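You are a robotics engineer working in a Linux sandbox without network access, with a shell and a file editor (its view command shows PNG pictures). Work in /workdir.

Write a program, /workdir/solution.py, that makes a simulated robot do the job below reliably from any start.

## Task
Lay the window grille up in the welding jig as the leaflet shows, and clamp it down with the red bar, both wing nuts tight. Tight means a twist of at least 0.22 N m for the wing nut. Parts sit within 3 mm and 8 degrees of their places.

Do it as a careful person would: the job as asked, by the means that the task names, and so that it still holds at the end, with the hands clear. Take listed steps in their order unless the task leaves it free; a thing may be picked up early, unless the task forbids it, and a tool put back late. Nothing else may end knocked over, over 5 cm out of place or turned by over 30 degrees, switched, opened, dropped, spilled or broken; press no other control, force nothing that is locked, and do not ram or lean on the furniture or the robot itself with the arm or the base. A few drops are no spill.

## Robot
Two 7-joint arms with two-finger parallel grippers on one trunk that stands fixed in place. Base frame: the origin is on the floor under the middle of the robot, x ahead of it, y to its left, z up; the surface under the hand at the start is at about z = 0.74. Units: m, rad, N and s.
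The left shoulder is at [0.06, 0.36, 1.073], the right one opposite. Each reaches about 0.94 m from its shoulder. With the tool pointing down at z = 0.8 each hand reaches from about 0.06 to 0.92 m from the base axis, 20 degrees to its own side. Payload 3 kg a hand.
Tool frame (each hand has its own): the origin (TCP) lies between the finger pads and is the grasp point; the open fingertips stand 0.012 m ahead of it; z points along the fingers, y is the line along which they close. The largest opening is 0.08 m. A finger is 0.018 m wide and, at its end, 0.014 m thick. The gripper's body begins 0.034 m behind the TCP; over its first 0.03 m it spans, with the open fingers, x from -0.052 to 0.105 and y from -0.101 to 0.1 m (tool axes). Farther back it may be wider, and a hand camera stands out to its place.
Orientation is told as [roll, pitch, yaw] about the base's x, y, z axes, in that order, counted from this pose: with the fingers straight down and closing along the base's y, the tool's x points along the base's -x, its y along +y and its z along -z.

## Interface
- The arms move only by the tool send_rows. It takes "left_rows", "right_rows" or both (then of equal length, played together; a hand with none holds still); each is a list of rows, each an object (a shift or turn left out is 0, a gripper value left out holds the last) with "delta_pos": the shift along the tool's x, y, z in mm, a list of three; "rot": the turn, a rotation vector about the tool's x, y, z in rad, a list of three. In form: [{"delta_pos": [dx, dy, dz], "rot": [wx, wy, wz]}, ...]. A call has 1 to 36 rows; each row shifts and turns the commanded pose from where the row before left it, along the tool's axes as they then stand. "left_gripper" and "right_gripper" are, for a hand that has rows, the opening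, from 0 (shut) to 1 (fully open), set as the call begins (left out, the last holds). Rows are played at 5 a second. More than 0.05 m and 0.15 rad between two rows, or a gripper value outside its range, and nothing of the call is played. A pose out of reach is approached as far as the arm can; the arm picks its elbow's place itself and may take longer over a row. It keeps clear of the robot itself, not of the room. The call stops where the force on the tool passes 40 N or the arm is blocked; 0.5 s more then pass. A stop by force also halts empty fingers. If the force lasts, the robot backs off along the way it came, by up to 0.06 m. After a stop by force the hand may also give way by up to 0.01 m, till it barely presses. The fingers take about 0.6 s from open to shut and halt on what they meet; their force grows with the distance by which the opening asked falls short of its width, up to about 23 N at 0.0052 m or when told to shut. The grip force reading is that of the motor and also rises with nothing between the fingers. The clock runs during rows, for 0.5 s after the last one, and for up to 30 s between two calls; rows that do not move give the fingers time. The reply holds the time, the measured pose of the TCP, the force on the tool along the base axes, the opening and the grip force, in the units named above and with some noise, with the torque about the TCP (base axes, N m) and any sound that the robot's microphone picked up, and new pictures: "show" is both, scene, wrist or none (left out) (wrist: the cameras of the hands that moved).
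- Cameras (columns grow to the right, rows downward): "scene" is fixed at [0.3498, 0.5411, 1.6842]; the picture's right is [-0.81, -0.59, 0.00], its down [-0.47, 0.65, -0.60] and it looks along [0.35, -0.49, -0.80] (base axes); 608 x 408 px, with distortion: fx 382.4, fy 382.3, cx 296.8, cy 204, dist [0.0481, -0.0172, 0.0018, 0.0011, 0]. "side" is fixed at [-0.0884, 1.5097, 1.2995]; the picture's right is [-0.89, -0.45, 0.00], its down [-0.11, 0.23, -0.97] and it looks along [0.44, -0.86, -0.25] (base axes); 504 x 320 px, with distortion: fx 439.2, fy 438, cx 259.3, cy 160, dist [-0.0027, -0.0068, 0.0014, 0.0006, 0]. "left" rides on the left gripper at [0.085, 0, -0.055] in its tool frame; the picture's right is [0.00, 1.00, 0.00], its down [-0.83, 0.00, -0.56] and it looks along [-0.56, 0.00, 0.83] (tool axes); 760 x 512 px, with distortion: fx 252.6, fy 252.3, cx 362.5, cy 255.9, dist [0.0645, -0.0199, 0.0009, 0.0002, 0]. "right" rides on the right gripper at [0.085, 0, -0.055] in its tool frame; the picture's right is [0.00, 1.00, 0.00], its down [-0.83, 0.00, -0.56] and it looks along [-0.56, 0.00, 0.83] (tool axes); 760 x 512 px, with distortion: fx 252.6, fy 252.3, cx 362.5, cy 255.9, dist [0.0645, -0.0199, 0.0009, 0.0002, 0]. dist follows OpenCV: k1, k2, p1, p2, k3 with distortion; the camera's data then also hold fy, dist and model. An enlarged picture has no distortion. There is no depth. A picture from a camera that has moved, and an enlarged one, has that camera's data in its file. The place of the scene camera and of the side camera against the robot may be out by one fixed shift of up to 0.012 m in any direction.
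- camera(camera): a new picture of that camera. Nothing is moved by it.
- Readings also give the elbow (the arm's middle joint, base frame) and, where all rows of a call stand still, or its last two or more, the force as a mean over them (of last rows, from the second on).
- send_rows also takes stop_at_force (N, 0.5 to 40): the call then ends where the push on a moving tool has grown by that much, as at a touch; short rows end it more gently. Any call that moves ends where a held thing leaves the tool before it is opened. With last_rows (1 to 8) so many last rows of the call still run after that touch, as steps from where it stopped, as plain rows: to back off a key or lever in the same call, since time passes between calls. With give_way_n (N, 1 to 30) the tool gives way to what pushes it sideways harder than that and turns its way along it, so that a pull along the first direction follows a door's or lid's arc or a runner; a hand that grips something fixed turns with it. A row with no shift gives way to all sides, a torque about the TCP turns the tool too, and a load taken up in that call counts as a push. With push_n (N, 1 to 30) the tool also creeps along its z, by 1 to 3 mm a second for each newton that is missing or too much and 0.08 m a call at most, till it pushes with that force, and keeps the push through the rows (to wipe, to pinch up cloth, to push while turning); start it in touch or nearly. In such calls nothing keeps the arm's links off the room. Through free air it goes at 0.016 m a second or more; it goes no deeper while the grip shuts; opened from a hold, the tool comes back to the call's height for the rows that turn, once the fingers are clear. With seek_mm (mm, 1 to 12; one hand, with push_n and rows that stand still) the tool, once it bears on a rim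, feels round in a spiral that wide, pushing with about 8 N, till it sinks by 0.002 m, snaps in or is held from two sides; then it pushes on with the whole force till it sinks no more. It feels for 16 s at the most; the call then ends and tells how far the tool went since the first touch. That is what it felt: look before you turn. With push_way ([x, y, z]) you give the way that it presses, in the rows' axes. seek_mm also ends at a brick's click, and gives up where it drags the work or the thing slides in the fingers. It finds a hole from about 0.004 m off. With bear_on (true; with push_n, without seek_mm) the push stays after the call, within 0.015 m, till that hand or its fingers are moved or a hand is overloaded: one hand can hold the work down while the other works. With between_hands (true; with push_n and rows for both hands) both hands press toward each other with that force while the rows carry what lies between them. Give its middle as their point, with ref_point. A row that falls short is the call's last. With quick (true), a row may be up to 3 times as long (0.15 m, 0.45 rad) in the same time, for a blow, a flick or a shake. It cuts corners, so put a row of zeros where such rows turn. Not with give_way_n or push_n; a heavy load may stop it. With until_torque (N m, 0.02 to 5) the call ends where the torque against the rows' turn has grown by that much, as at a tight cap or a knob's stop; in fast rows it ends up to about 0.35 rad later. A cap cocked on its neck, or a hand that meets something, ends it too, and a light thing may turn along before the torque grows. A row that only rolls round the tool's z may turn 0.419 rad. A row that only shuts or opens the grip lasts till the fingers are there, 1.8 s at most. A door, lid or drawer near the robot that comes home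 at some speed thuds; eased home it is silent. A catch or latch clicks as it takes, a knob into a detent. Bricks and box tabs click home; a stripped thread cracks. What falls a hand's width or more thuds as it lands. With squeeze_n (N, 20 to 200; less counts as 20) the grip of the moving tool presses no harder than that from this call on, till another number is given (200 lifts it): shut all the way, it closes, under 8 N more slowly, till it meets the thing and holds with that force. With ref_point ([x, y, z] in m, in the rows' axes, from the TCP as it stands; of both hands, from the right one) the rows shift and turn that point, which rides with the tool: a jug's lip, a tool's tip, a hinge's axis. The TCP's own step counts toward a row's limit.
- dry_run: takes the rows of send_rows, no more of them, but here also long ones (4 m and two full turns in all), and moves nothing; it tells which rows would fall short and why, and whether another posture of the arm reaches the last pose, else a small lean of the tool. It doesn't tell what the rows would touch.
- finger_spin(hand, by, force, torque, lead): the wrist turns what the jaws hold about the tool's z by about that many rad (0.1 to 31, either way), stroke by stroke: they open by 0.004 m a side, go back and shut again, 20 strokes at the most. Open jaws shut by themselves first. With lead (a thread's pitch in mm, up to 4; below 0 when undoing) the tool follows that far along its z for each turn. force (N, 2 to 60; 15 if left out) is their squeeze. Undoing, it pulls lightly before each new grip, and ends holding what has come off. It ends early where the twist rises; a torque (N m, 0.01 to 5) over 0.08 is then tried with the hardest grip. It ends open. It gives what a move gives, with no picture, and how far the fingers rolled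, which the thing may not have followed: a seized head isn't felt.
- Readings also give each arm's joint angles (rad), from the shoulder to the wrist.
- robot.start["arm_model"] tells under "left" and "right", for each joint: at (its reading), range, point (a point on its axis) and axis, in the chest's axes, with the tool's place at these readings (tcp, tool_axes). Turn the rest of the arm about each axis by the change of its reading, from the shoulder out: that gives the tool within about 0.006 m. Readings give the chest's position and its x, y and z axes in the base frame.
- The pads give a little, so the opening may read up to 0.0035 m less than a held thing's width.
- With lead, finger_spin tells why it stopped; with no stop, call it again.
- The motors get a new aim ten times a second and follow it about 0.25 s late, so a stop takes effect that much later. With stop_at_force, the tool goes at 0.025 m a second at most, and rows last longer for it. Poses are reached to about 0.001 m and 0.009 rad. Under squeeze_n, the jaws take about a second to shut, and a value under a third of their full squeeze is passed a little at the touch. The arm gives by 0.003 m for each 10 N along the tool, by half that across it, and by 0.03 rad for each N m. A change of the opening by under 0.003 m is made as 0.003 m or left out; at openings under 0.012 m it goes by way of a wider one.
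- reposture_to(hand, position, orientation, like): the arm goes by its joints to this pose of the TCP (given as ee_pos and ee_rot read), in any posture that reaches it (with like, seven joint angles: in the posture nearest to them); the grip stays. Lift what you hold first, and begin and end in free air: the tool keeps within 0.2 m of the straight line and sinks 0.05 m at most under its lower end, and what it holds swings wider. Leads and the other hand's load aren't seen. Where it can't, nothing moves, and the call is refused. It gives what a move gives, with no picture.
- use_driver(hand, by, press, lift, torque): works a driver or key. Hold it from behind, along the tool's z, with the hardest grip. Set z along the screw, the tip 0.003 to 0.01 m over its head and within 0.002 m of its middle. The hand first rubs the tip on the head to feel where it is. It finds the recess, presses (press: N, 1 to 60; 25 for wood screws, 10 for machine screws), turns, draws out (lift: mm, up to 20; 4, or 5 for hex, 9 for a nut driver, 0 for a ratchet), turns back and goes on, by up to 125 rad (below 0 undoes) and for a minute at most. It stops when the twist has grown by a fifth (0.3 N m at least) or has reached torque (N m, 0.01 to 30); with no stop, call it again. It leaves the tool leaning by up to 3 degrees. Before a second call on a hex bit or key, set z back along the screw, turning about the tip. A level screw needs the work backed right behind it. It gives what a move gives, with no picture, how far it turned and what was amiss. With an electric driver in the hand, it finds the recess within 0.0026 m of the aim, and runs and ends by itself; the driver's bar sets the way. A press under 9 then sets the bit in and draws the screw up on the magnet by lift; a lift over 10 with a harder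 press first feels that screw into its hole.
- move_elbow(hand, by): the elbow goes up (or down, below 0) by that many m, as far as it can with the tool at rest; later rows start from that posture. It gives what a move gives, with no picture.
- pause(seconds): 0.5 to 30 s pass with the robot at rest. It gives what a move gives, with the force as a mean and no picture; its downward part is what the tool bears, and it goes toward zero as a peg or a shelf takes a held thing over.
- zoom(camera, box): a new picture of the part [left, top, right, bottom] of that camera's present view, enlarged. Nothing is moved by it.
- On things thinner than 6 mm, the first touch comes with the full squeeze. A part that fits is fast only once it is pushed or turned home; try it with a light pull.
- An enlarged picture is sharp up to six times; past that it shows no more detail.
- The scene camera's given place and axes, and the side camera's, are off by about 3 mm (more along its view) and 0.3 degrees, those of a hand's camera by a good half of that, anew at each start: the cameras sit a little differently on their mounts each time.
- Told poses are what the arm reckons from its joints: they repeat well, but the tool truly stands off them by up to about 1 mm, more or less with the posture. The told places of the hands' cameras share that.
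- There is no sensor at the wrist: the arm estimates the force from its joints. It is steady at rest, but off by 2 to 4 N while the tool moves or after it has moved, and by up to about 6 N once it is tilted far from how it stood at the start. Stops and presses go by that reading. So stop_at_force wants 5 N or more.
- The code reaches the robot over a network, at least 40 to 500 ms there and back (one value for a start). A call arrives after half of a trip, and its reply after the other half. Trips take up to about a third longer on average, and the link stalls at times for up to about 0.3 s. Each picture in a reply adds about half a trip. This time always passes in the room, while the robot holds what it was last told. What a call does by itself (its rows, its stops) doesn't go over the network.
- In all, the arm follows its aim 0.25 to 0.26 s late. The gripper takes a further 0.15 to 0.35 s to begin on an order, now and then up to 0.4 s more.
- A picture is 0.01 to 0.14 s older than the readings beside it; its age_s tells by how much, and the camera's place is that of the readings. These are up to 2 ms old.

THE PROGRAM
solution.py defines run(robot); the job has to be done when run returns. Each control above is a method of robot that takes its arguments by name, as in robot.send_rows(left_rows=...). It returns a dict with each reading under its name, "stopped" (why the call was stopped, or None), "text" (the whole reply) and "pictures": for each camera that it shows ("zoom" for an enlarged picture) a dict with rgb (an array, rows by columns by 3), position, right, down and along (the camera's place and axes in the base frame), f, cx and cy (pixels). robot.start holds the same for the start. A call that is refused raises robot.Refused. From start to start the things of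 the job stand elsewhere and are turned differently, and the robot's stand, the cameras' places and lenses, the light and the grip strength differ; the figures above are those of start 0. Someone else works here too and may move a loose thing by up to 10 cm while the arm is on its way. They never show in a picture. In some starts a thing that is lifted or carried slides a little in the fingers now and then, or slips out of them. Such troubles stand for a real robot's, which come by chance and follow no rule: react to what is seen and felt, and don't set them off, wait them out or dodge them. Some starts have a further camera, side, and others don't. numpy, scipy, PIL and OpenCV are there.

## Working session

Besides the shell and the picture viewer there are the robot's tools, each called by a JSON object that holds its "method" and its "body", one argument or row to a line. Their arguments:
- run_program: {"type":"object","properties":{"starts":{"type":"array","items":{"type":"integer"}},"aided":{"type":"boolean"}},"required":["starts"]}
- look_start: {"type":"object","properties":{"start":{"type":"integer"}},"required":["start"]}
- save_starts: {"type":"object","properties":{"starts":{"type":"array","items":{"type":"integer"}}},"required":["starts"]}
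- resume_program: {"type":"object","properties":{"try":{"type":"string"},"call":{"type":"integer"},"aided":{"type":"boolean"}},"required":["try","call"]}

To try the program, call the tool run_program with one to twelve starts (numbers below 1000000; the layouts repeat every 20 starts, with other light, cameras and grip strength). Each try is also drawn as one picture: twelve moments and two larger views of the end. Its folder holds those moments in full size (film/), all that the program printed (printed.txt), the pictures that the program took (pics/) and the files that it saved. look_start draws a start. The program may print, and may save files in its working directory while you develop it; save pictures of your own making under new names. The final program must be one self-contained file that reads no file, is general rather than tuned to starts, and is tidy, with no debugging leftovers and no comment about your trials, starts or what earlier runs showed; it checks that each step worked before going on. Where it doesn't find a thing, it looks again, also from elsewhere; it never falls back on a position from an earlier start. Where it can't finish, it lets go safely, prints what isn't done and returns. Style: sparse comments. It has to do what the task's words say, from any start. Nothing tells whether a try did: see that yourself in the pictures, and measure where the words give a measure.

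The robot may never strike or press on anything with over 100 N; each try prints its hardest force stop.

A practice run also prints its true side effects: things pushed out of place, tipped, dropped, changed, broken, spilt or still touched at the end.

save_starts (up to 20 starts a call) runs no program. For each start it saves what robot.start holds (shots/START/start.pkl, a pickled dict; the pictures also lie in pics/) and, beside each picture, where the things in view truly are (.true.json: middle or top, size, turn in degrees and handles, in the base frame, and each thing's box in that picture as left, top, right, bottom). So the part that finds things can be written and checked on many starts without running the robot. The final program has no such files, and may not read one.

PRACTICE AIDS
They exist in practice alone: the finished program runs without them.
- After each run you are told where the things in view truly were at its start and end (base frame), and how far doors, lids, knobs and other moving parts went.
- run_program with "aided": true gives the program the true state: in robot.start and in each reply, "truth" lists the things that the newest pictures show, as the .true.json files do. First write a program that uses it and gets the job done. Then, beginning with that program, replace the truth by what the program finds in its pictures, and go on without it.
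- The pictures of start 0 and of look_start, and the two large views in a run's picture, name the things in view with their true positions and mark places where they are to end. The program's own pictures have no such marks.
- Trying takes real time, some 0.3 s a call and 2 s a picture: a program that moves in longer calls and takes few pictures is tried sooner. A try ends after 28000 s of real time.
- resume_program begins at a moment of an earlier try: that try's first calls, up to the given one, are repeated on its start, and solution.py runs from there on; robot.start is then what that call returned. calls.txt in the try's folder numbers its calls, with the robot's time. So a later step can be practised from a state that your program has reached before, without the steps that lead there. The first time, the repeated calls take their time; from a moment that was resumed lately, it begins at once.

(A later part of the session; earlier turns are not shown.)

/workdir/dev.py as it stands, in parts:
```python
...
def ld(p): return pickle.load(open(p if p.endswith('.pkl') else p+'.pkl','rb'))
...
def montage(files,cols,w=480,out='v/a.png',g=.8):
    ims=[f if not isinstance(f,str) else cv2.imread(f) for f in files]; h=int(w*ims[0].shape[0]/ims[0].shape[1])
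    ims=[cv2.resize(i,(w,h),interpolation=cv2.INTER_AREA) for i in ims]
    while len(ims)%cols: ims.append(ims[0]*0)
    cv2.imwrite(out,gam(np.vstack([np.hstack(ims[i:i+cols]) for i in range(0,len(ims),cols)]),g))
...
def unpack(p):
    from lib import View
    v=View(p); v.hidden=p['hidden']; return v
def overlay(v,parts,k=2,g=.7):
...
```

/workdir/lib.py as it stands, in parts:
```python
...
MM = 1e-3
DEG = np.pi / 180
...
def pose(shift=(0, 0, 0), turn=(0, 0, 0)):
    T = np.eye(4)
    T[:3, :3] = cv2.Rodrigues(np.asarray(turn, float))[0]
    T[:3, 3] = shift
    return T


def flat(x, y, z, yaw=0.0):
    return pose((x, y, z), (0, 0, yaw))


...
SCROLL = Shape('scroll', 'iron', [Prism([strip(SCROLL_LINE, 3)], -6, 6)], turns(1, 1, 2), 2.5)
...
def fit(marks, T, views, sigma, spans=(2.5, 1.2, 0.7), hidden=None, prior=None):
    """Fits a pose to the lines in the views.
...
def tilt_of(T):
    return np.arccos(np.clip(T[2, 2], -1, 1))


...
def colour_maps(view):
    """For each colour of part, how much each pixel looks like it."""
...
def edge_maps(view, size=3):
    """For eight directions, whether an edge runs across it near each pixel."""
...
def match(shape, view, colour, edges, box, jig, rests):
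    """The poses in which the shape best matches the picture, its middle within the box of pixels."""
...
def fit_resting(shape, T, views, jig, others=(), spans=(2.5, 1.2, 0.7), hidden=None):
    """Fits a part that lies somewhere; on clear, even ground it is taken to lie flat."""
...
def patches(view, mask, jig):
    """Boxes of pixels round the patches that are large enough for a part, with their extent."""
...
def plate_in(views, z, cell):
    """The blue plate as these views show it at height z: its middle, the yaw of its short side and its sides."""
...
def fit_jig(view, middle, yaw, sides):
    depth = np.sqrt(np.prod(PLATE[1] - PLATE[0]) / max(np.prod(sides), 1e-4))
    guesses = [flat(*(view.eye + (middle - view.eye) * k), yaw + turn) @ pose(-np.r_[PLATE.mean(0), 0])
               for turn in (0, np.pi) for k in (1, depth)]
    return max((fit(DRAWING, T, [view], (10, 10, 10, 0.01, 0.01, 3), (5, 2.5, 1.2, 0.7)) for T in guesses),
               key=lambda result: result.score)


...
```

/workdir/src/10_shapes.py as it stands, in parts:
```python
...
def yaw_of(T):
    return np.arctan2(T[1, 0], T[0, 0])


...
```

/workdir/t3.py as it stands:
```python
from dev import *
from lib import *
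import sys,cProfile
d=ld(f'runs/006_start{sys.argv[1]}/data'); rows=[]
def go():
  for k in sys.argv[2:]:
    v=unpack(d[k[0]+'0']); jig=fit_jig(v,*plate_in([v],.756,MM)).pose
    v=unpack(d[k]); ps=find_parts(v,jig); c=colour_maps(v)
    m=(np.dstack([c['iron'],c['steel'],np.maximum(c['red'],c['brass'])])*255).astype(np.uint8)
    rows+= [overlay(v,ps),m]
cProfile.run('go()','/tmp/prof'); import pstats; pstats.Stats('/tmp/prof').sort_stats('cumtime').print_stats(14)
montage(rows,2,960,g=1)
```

View /workdir/v/a.png

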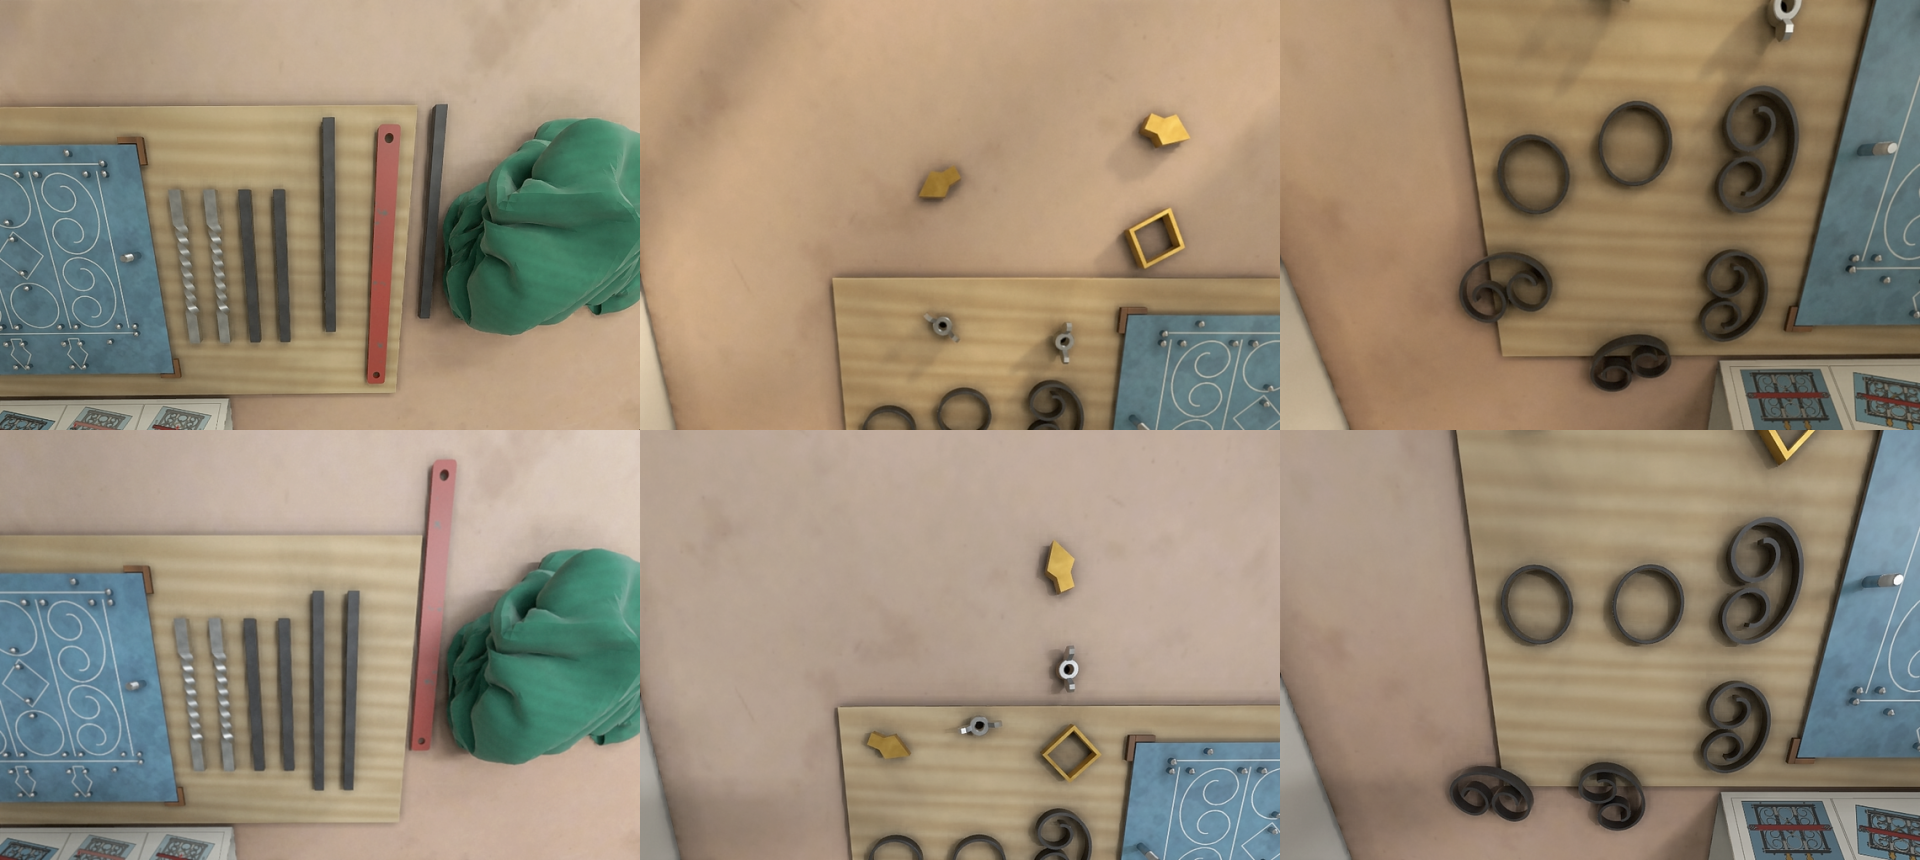

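```bash
cd /workdir && sed -i 's/rows+= \[overlay(v,ps),m\]/rows.extend([overlay(v,ps),m])/' t3.py; export OMP_NUM_THREADS=1 OPENBLAS_NUM_THREADS=1; python3 t3.py 47 l1 r2 | cut -c1-130 | tail -18
```

```text
   ncalls  tottime  percall  cumtime  percall filename:lineno(function)
        1    0.000    0.000   20.983   20.983 {built-in method builtins.exec}
        1    0.000    0.000   20.983   20.983 <string>:1(<module>)
        1    0.002    0.002   20.983   20.983 /workdir/t3.py:5(go)
        2    0.015    0.007   20.358   10.179 /workdir/lib.py:589(find_parts)
      100    5.477    0.055   16.502    0.165 /workdir/lib.py:515(match)
    14260    0.780    0.000    8.045    0.001 /workdir/lib.py:162(seen_from)
    12787    0.051    0.000    7.762    0.001 /workdir/lib.py:484(few_marks)
    14590    0.036    0.000    6.870    0.000 /workdir/lib.py:159(distance)
    25582    1.582    0.000    6.705    0.000 /workdir/lib.py:118(distance)
   150960    3.932    0.000    3.932    0.000 {method 'reduce' of 'numpy.ufunc' objects}
      225    0.002    0.000    3.490    0.016 /workdir/lib.py:595(judged)
      183    0.008    0.000    3.426    0.019 /workdir/lib.py:551(fit_resting)
      374    0.266    0.001    3.313    0.009 /workdir/lib.py:360(fit)
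    67609    0.031    0.000    3.160    0.000 {method 'max' of 'numpy.ndarray' objects}
```

View /workdir/v/a.png

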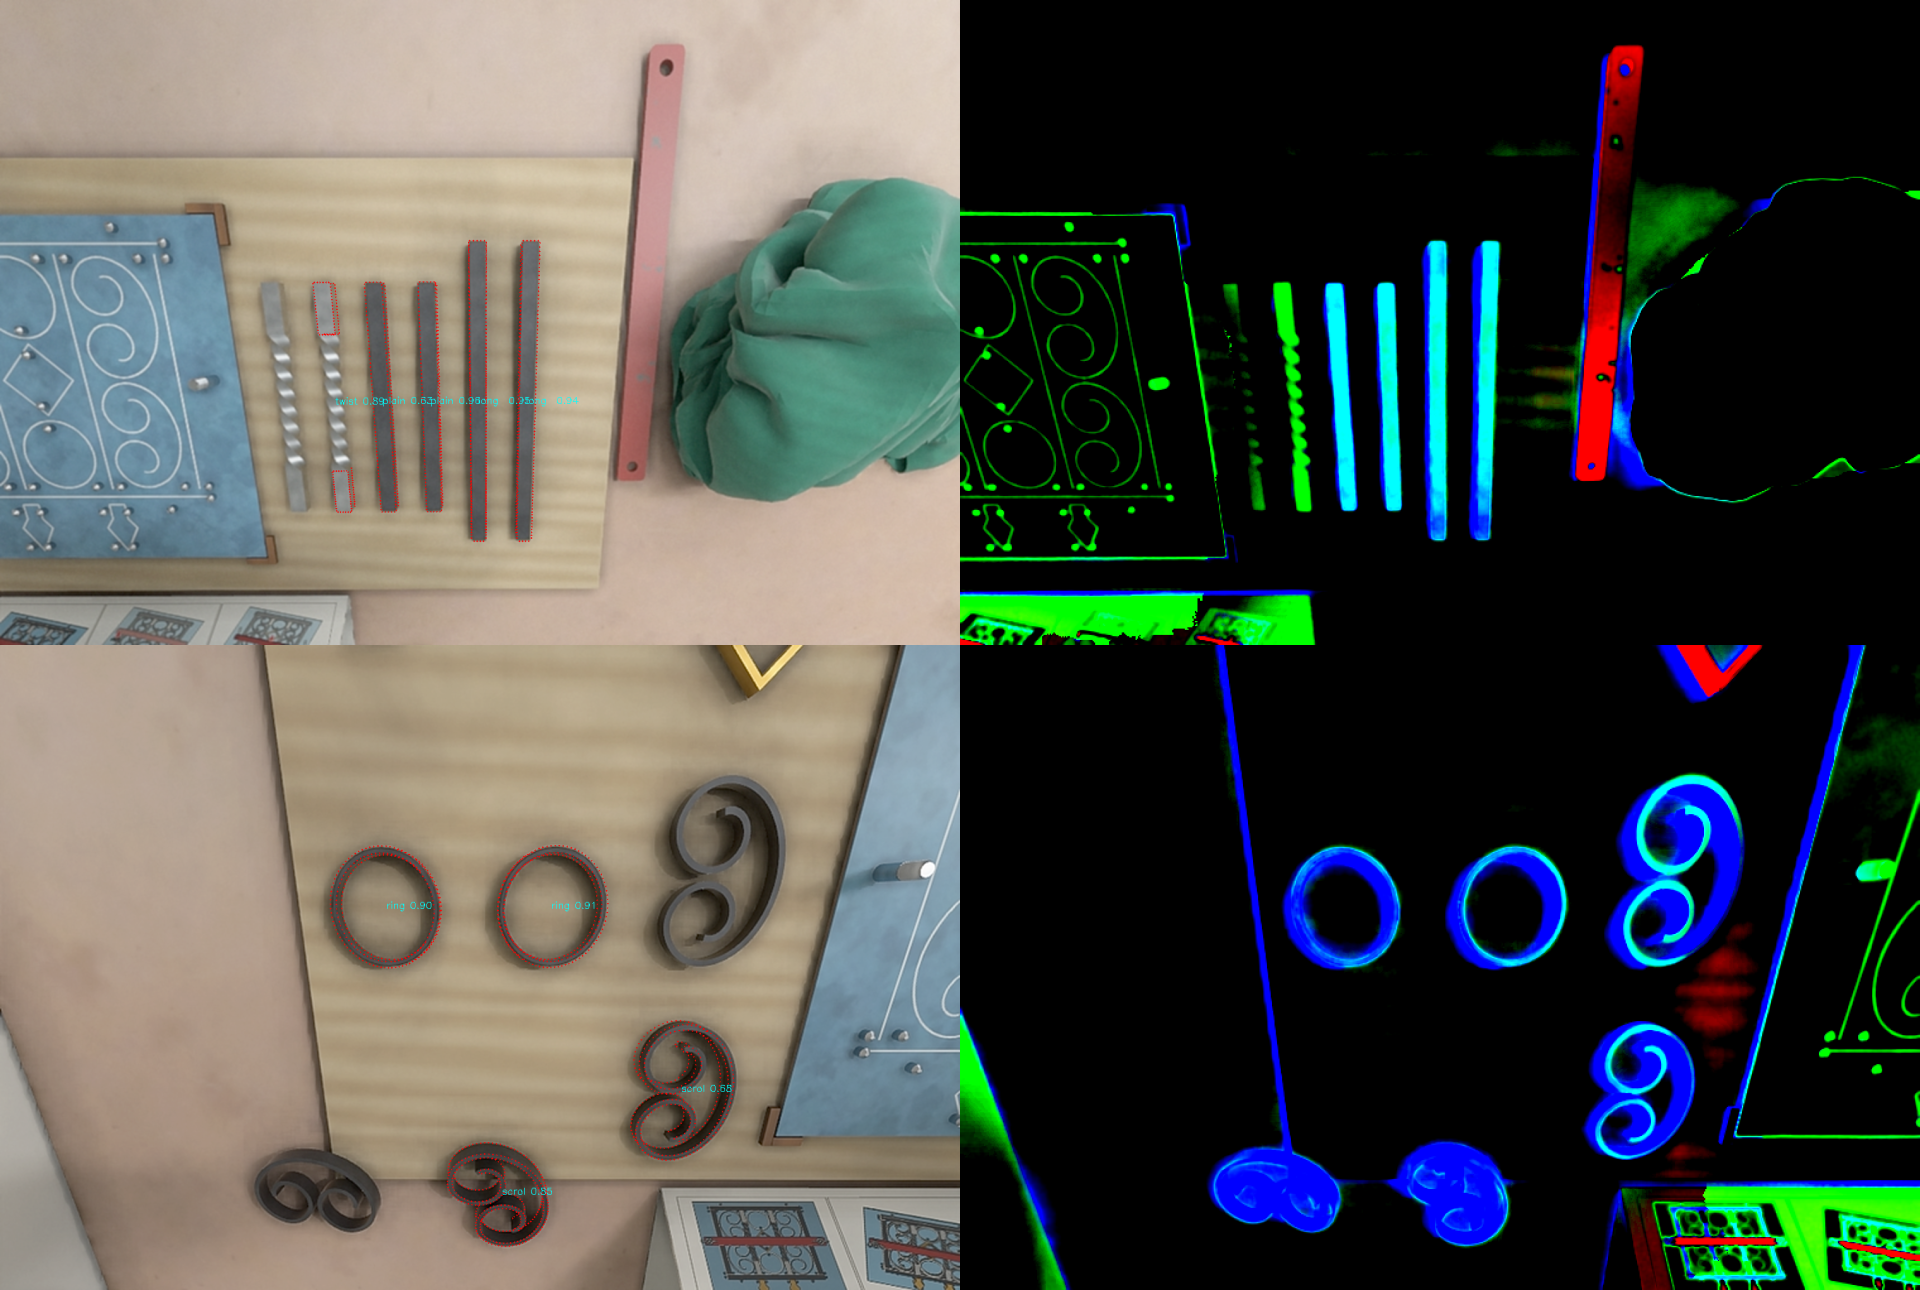

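```bash
cd /workdir && cat > t4.py <<'E'
from dev import *
from lib import *
np.set_printoptions(precision=1,suppress=True,linewidth=200)
d=ld(f'runs/006_start47/data'); v=unpack(d['r0']); jig=fit_jig(v,*plate_in([v],.756,MM)).pose; print((jig[:3,3]-d['G'])*1e3)
v=unpack(d['r2']); ps=[]; qs=[]
for t in d['T']:
    if 'scroll' in t['name']:
        fs=[]
        for dy in (0,90,180,270):
            T=flat(*t['centre'],(t['yaw']+dy)*DEG); fs.append((fit(SCROLL,T,[v],(5,5,2,6,6,10)),T))
        f,T=max(fs,key=lambda f:f[0].score); g=fit_resting(SCROLL,T,[v],jig)
        print(t['centre'],f.score,(f.pose[:3,3]-t['centre'])*1e3,tilt_of(f.pose)/DEG,g.score,(g.pose[:3,3]-t['centre'])*1e3); ps.append((SCROLL,f.pose)); qs.append((SCROLL,T))
montage([overlay(v,p,4)[380:2000,760:2560] for p in (qs,ps)],2,960,g=1)
E
python3 t4.py
```

```text
[-0.9  1.7 -0.8]
[0.823, -0.235, 0.756] 0.9552383223786158 [-0.1  1.4 -1.7] 0.35753746468283476 0.9551451187335093 [-0.3  1.  -0.9]
[0.894, -0.343, 0.754] 0.6470066897229594 [-0.1  1.1 -0.4] 4.738777655347474 0.6470066897229594 [-0.1  1.1 -0.4]
[0.891, -0.466, 0.753] 0.5347407994854939 [ 0.5 -0.1 -0.1] 0.7125659195988516 0.5501196902696317 [-0.4  0.2  2.2]
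[0.709, -0.235, 0.756] 0.9263157894736842 [-0.2  0.9 -0.9] 0.407431320628061 0.9261213720316622 [-0.2  0.9 -0.8]
```

View /workdir/v/a.png

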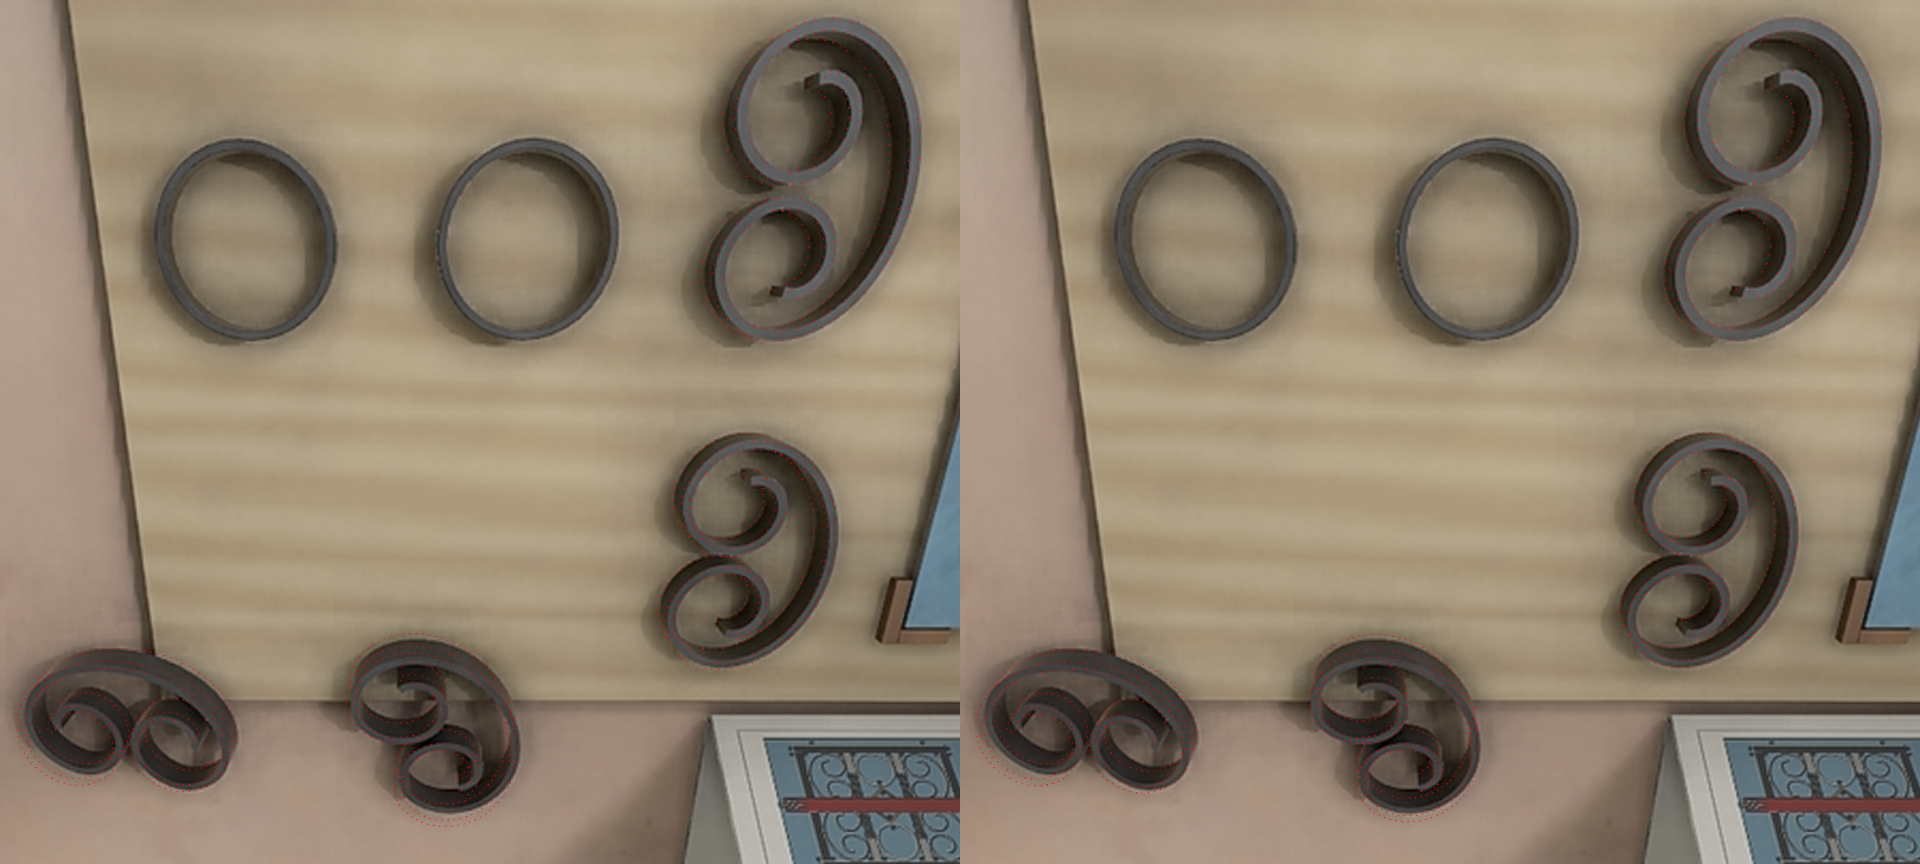

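```bash
cd /workdir && cat >> t4.py <<'E'
c=colour_maps(v); e=edge_maps(v)
for box,ext in patches(v,c['iron']>.5,jig):
    Ts=match(SCROLL,v,c['iron'],e,box,jig,[np.eye(4)])
    print(box,ext,[( (T[:3,3]*1e3).round(),round(yaw_of(T)/DEG),round(fit_resting(SCROLL,T,[v],jig).score,2)) for T in Ts])
print(len(SCROLL.symmetries),SCROLL.radius,[S[2,2] for S in SCROLL.symmetries])
E
python3 t4.py | tail -12
```

```text
(np.int32(248), np.int32(152), np.int64(111), np.int64(115)) 0.08876349642110826 [(array([ 718., -418.,  755.]), -116, 0.28), (array([ 731., -421.,  755.]), 112, 0.29), (array([ 703., -427.,  755.]), -148, 0.25), (array([ 725., -426.,  755.]), 91, 0.28)]
(np.int32(377), np.int32(151), np.int64(113), np.int64(116)) 0.09001543795046042 [(array([ 723., -339.,  755.]), 82, 0.28), (array([ 735., -311.,  755.]), -128, 0.36), (array([ 729., -307.,  755.]), -98, 0.37), (array([ 715., -337.,  755.]), 59, 0.27)]
(np.int32(488), np.int32(292), np.int64(102), np.int64(124)) 0.1072820939315318 [(array([ 823., -236.,  755.]), 3, 0.68), (array([ 831., -239.,  755.]), -10, 0.46), (array([ 814., -240.,  755.]), 9, 0.38), (array([ 818., -225.,  755.]), 29, 0.42)]
(np.int32(1), np.int32(301), np.int64(42), np.int64(83)) 0.056297581262326674 []
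(np.int32(331), np.int32(387), np.int64(114), np.int64(97)) 0.10864472235920095 [(array([ 893., -342.,  756.]), 18, 0.85), (array([ 885., -347.,  756.]), 42, 0.47), (array([ 882., -338.,  755.]), 48, 0.44), (array([ 880., -356.,  755.]), 51, 0.34)]
(np.int32(41), np.int32(407), np.int64(42), np.int64(80)) 0.06097493463661972 []
(np.int32(575), np.int32(418), np.int64(185), np.int64(20)) 0.14714720458088318 []
(np.int32(508), np.int32(426), np.int64(26), np.int64(51)) 0.03309574989490561 []
(np.int32(556), np.int32(439), np.int64(93), np.int64(38)) 0.07073985264431541 [(array([ 922., -164.,  756.]), 24, 0.46), (array([ 930., -151.,  756.]), 0, 0.43), (array([ 913., -155.,  756.]), -175, 0.35), (array([ 930., -188.,  756.]), -175, 0.4)]
(np.int32(683), np.int32(447), np.int64(77), np.int64(37)) 0.06499453179459722 [(array([936., -65., 754.]), -141, 0.41), (array([922., -64., 754.]), -141, 0.36)]
(np.int32(566), np.int32(471), np.int64(94), np.int64(40)) 0.07800654430065503 [(array([ 935., -156.,  745.]), -139, 0.46), (array([ 934., -167.,  745.]), 3, 0.42), (array([ 943., -159.,  745.]), -166, 0.44), (array([ 938., -133.,  745.]), -148, 0.38)]
2 0.042867684847818076 [np.float64(1.0), np.float64(-1.0)]
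```

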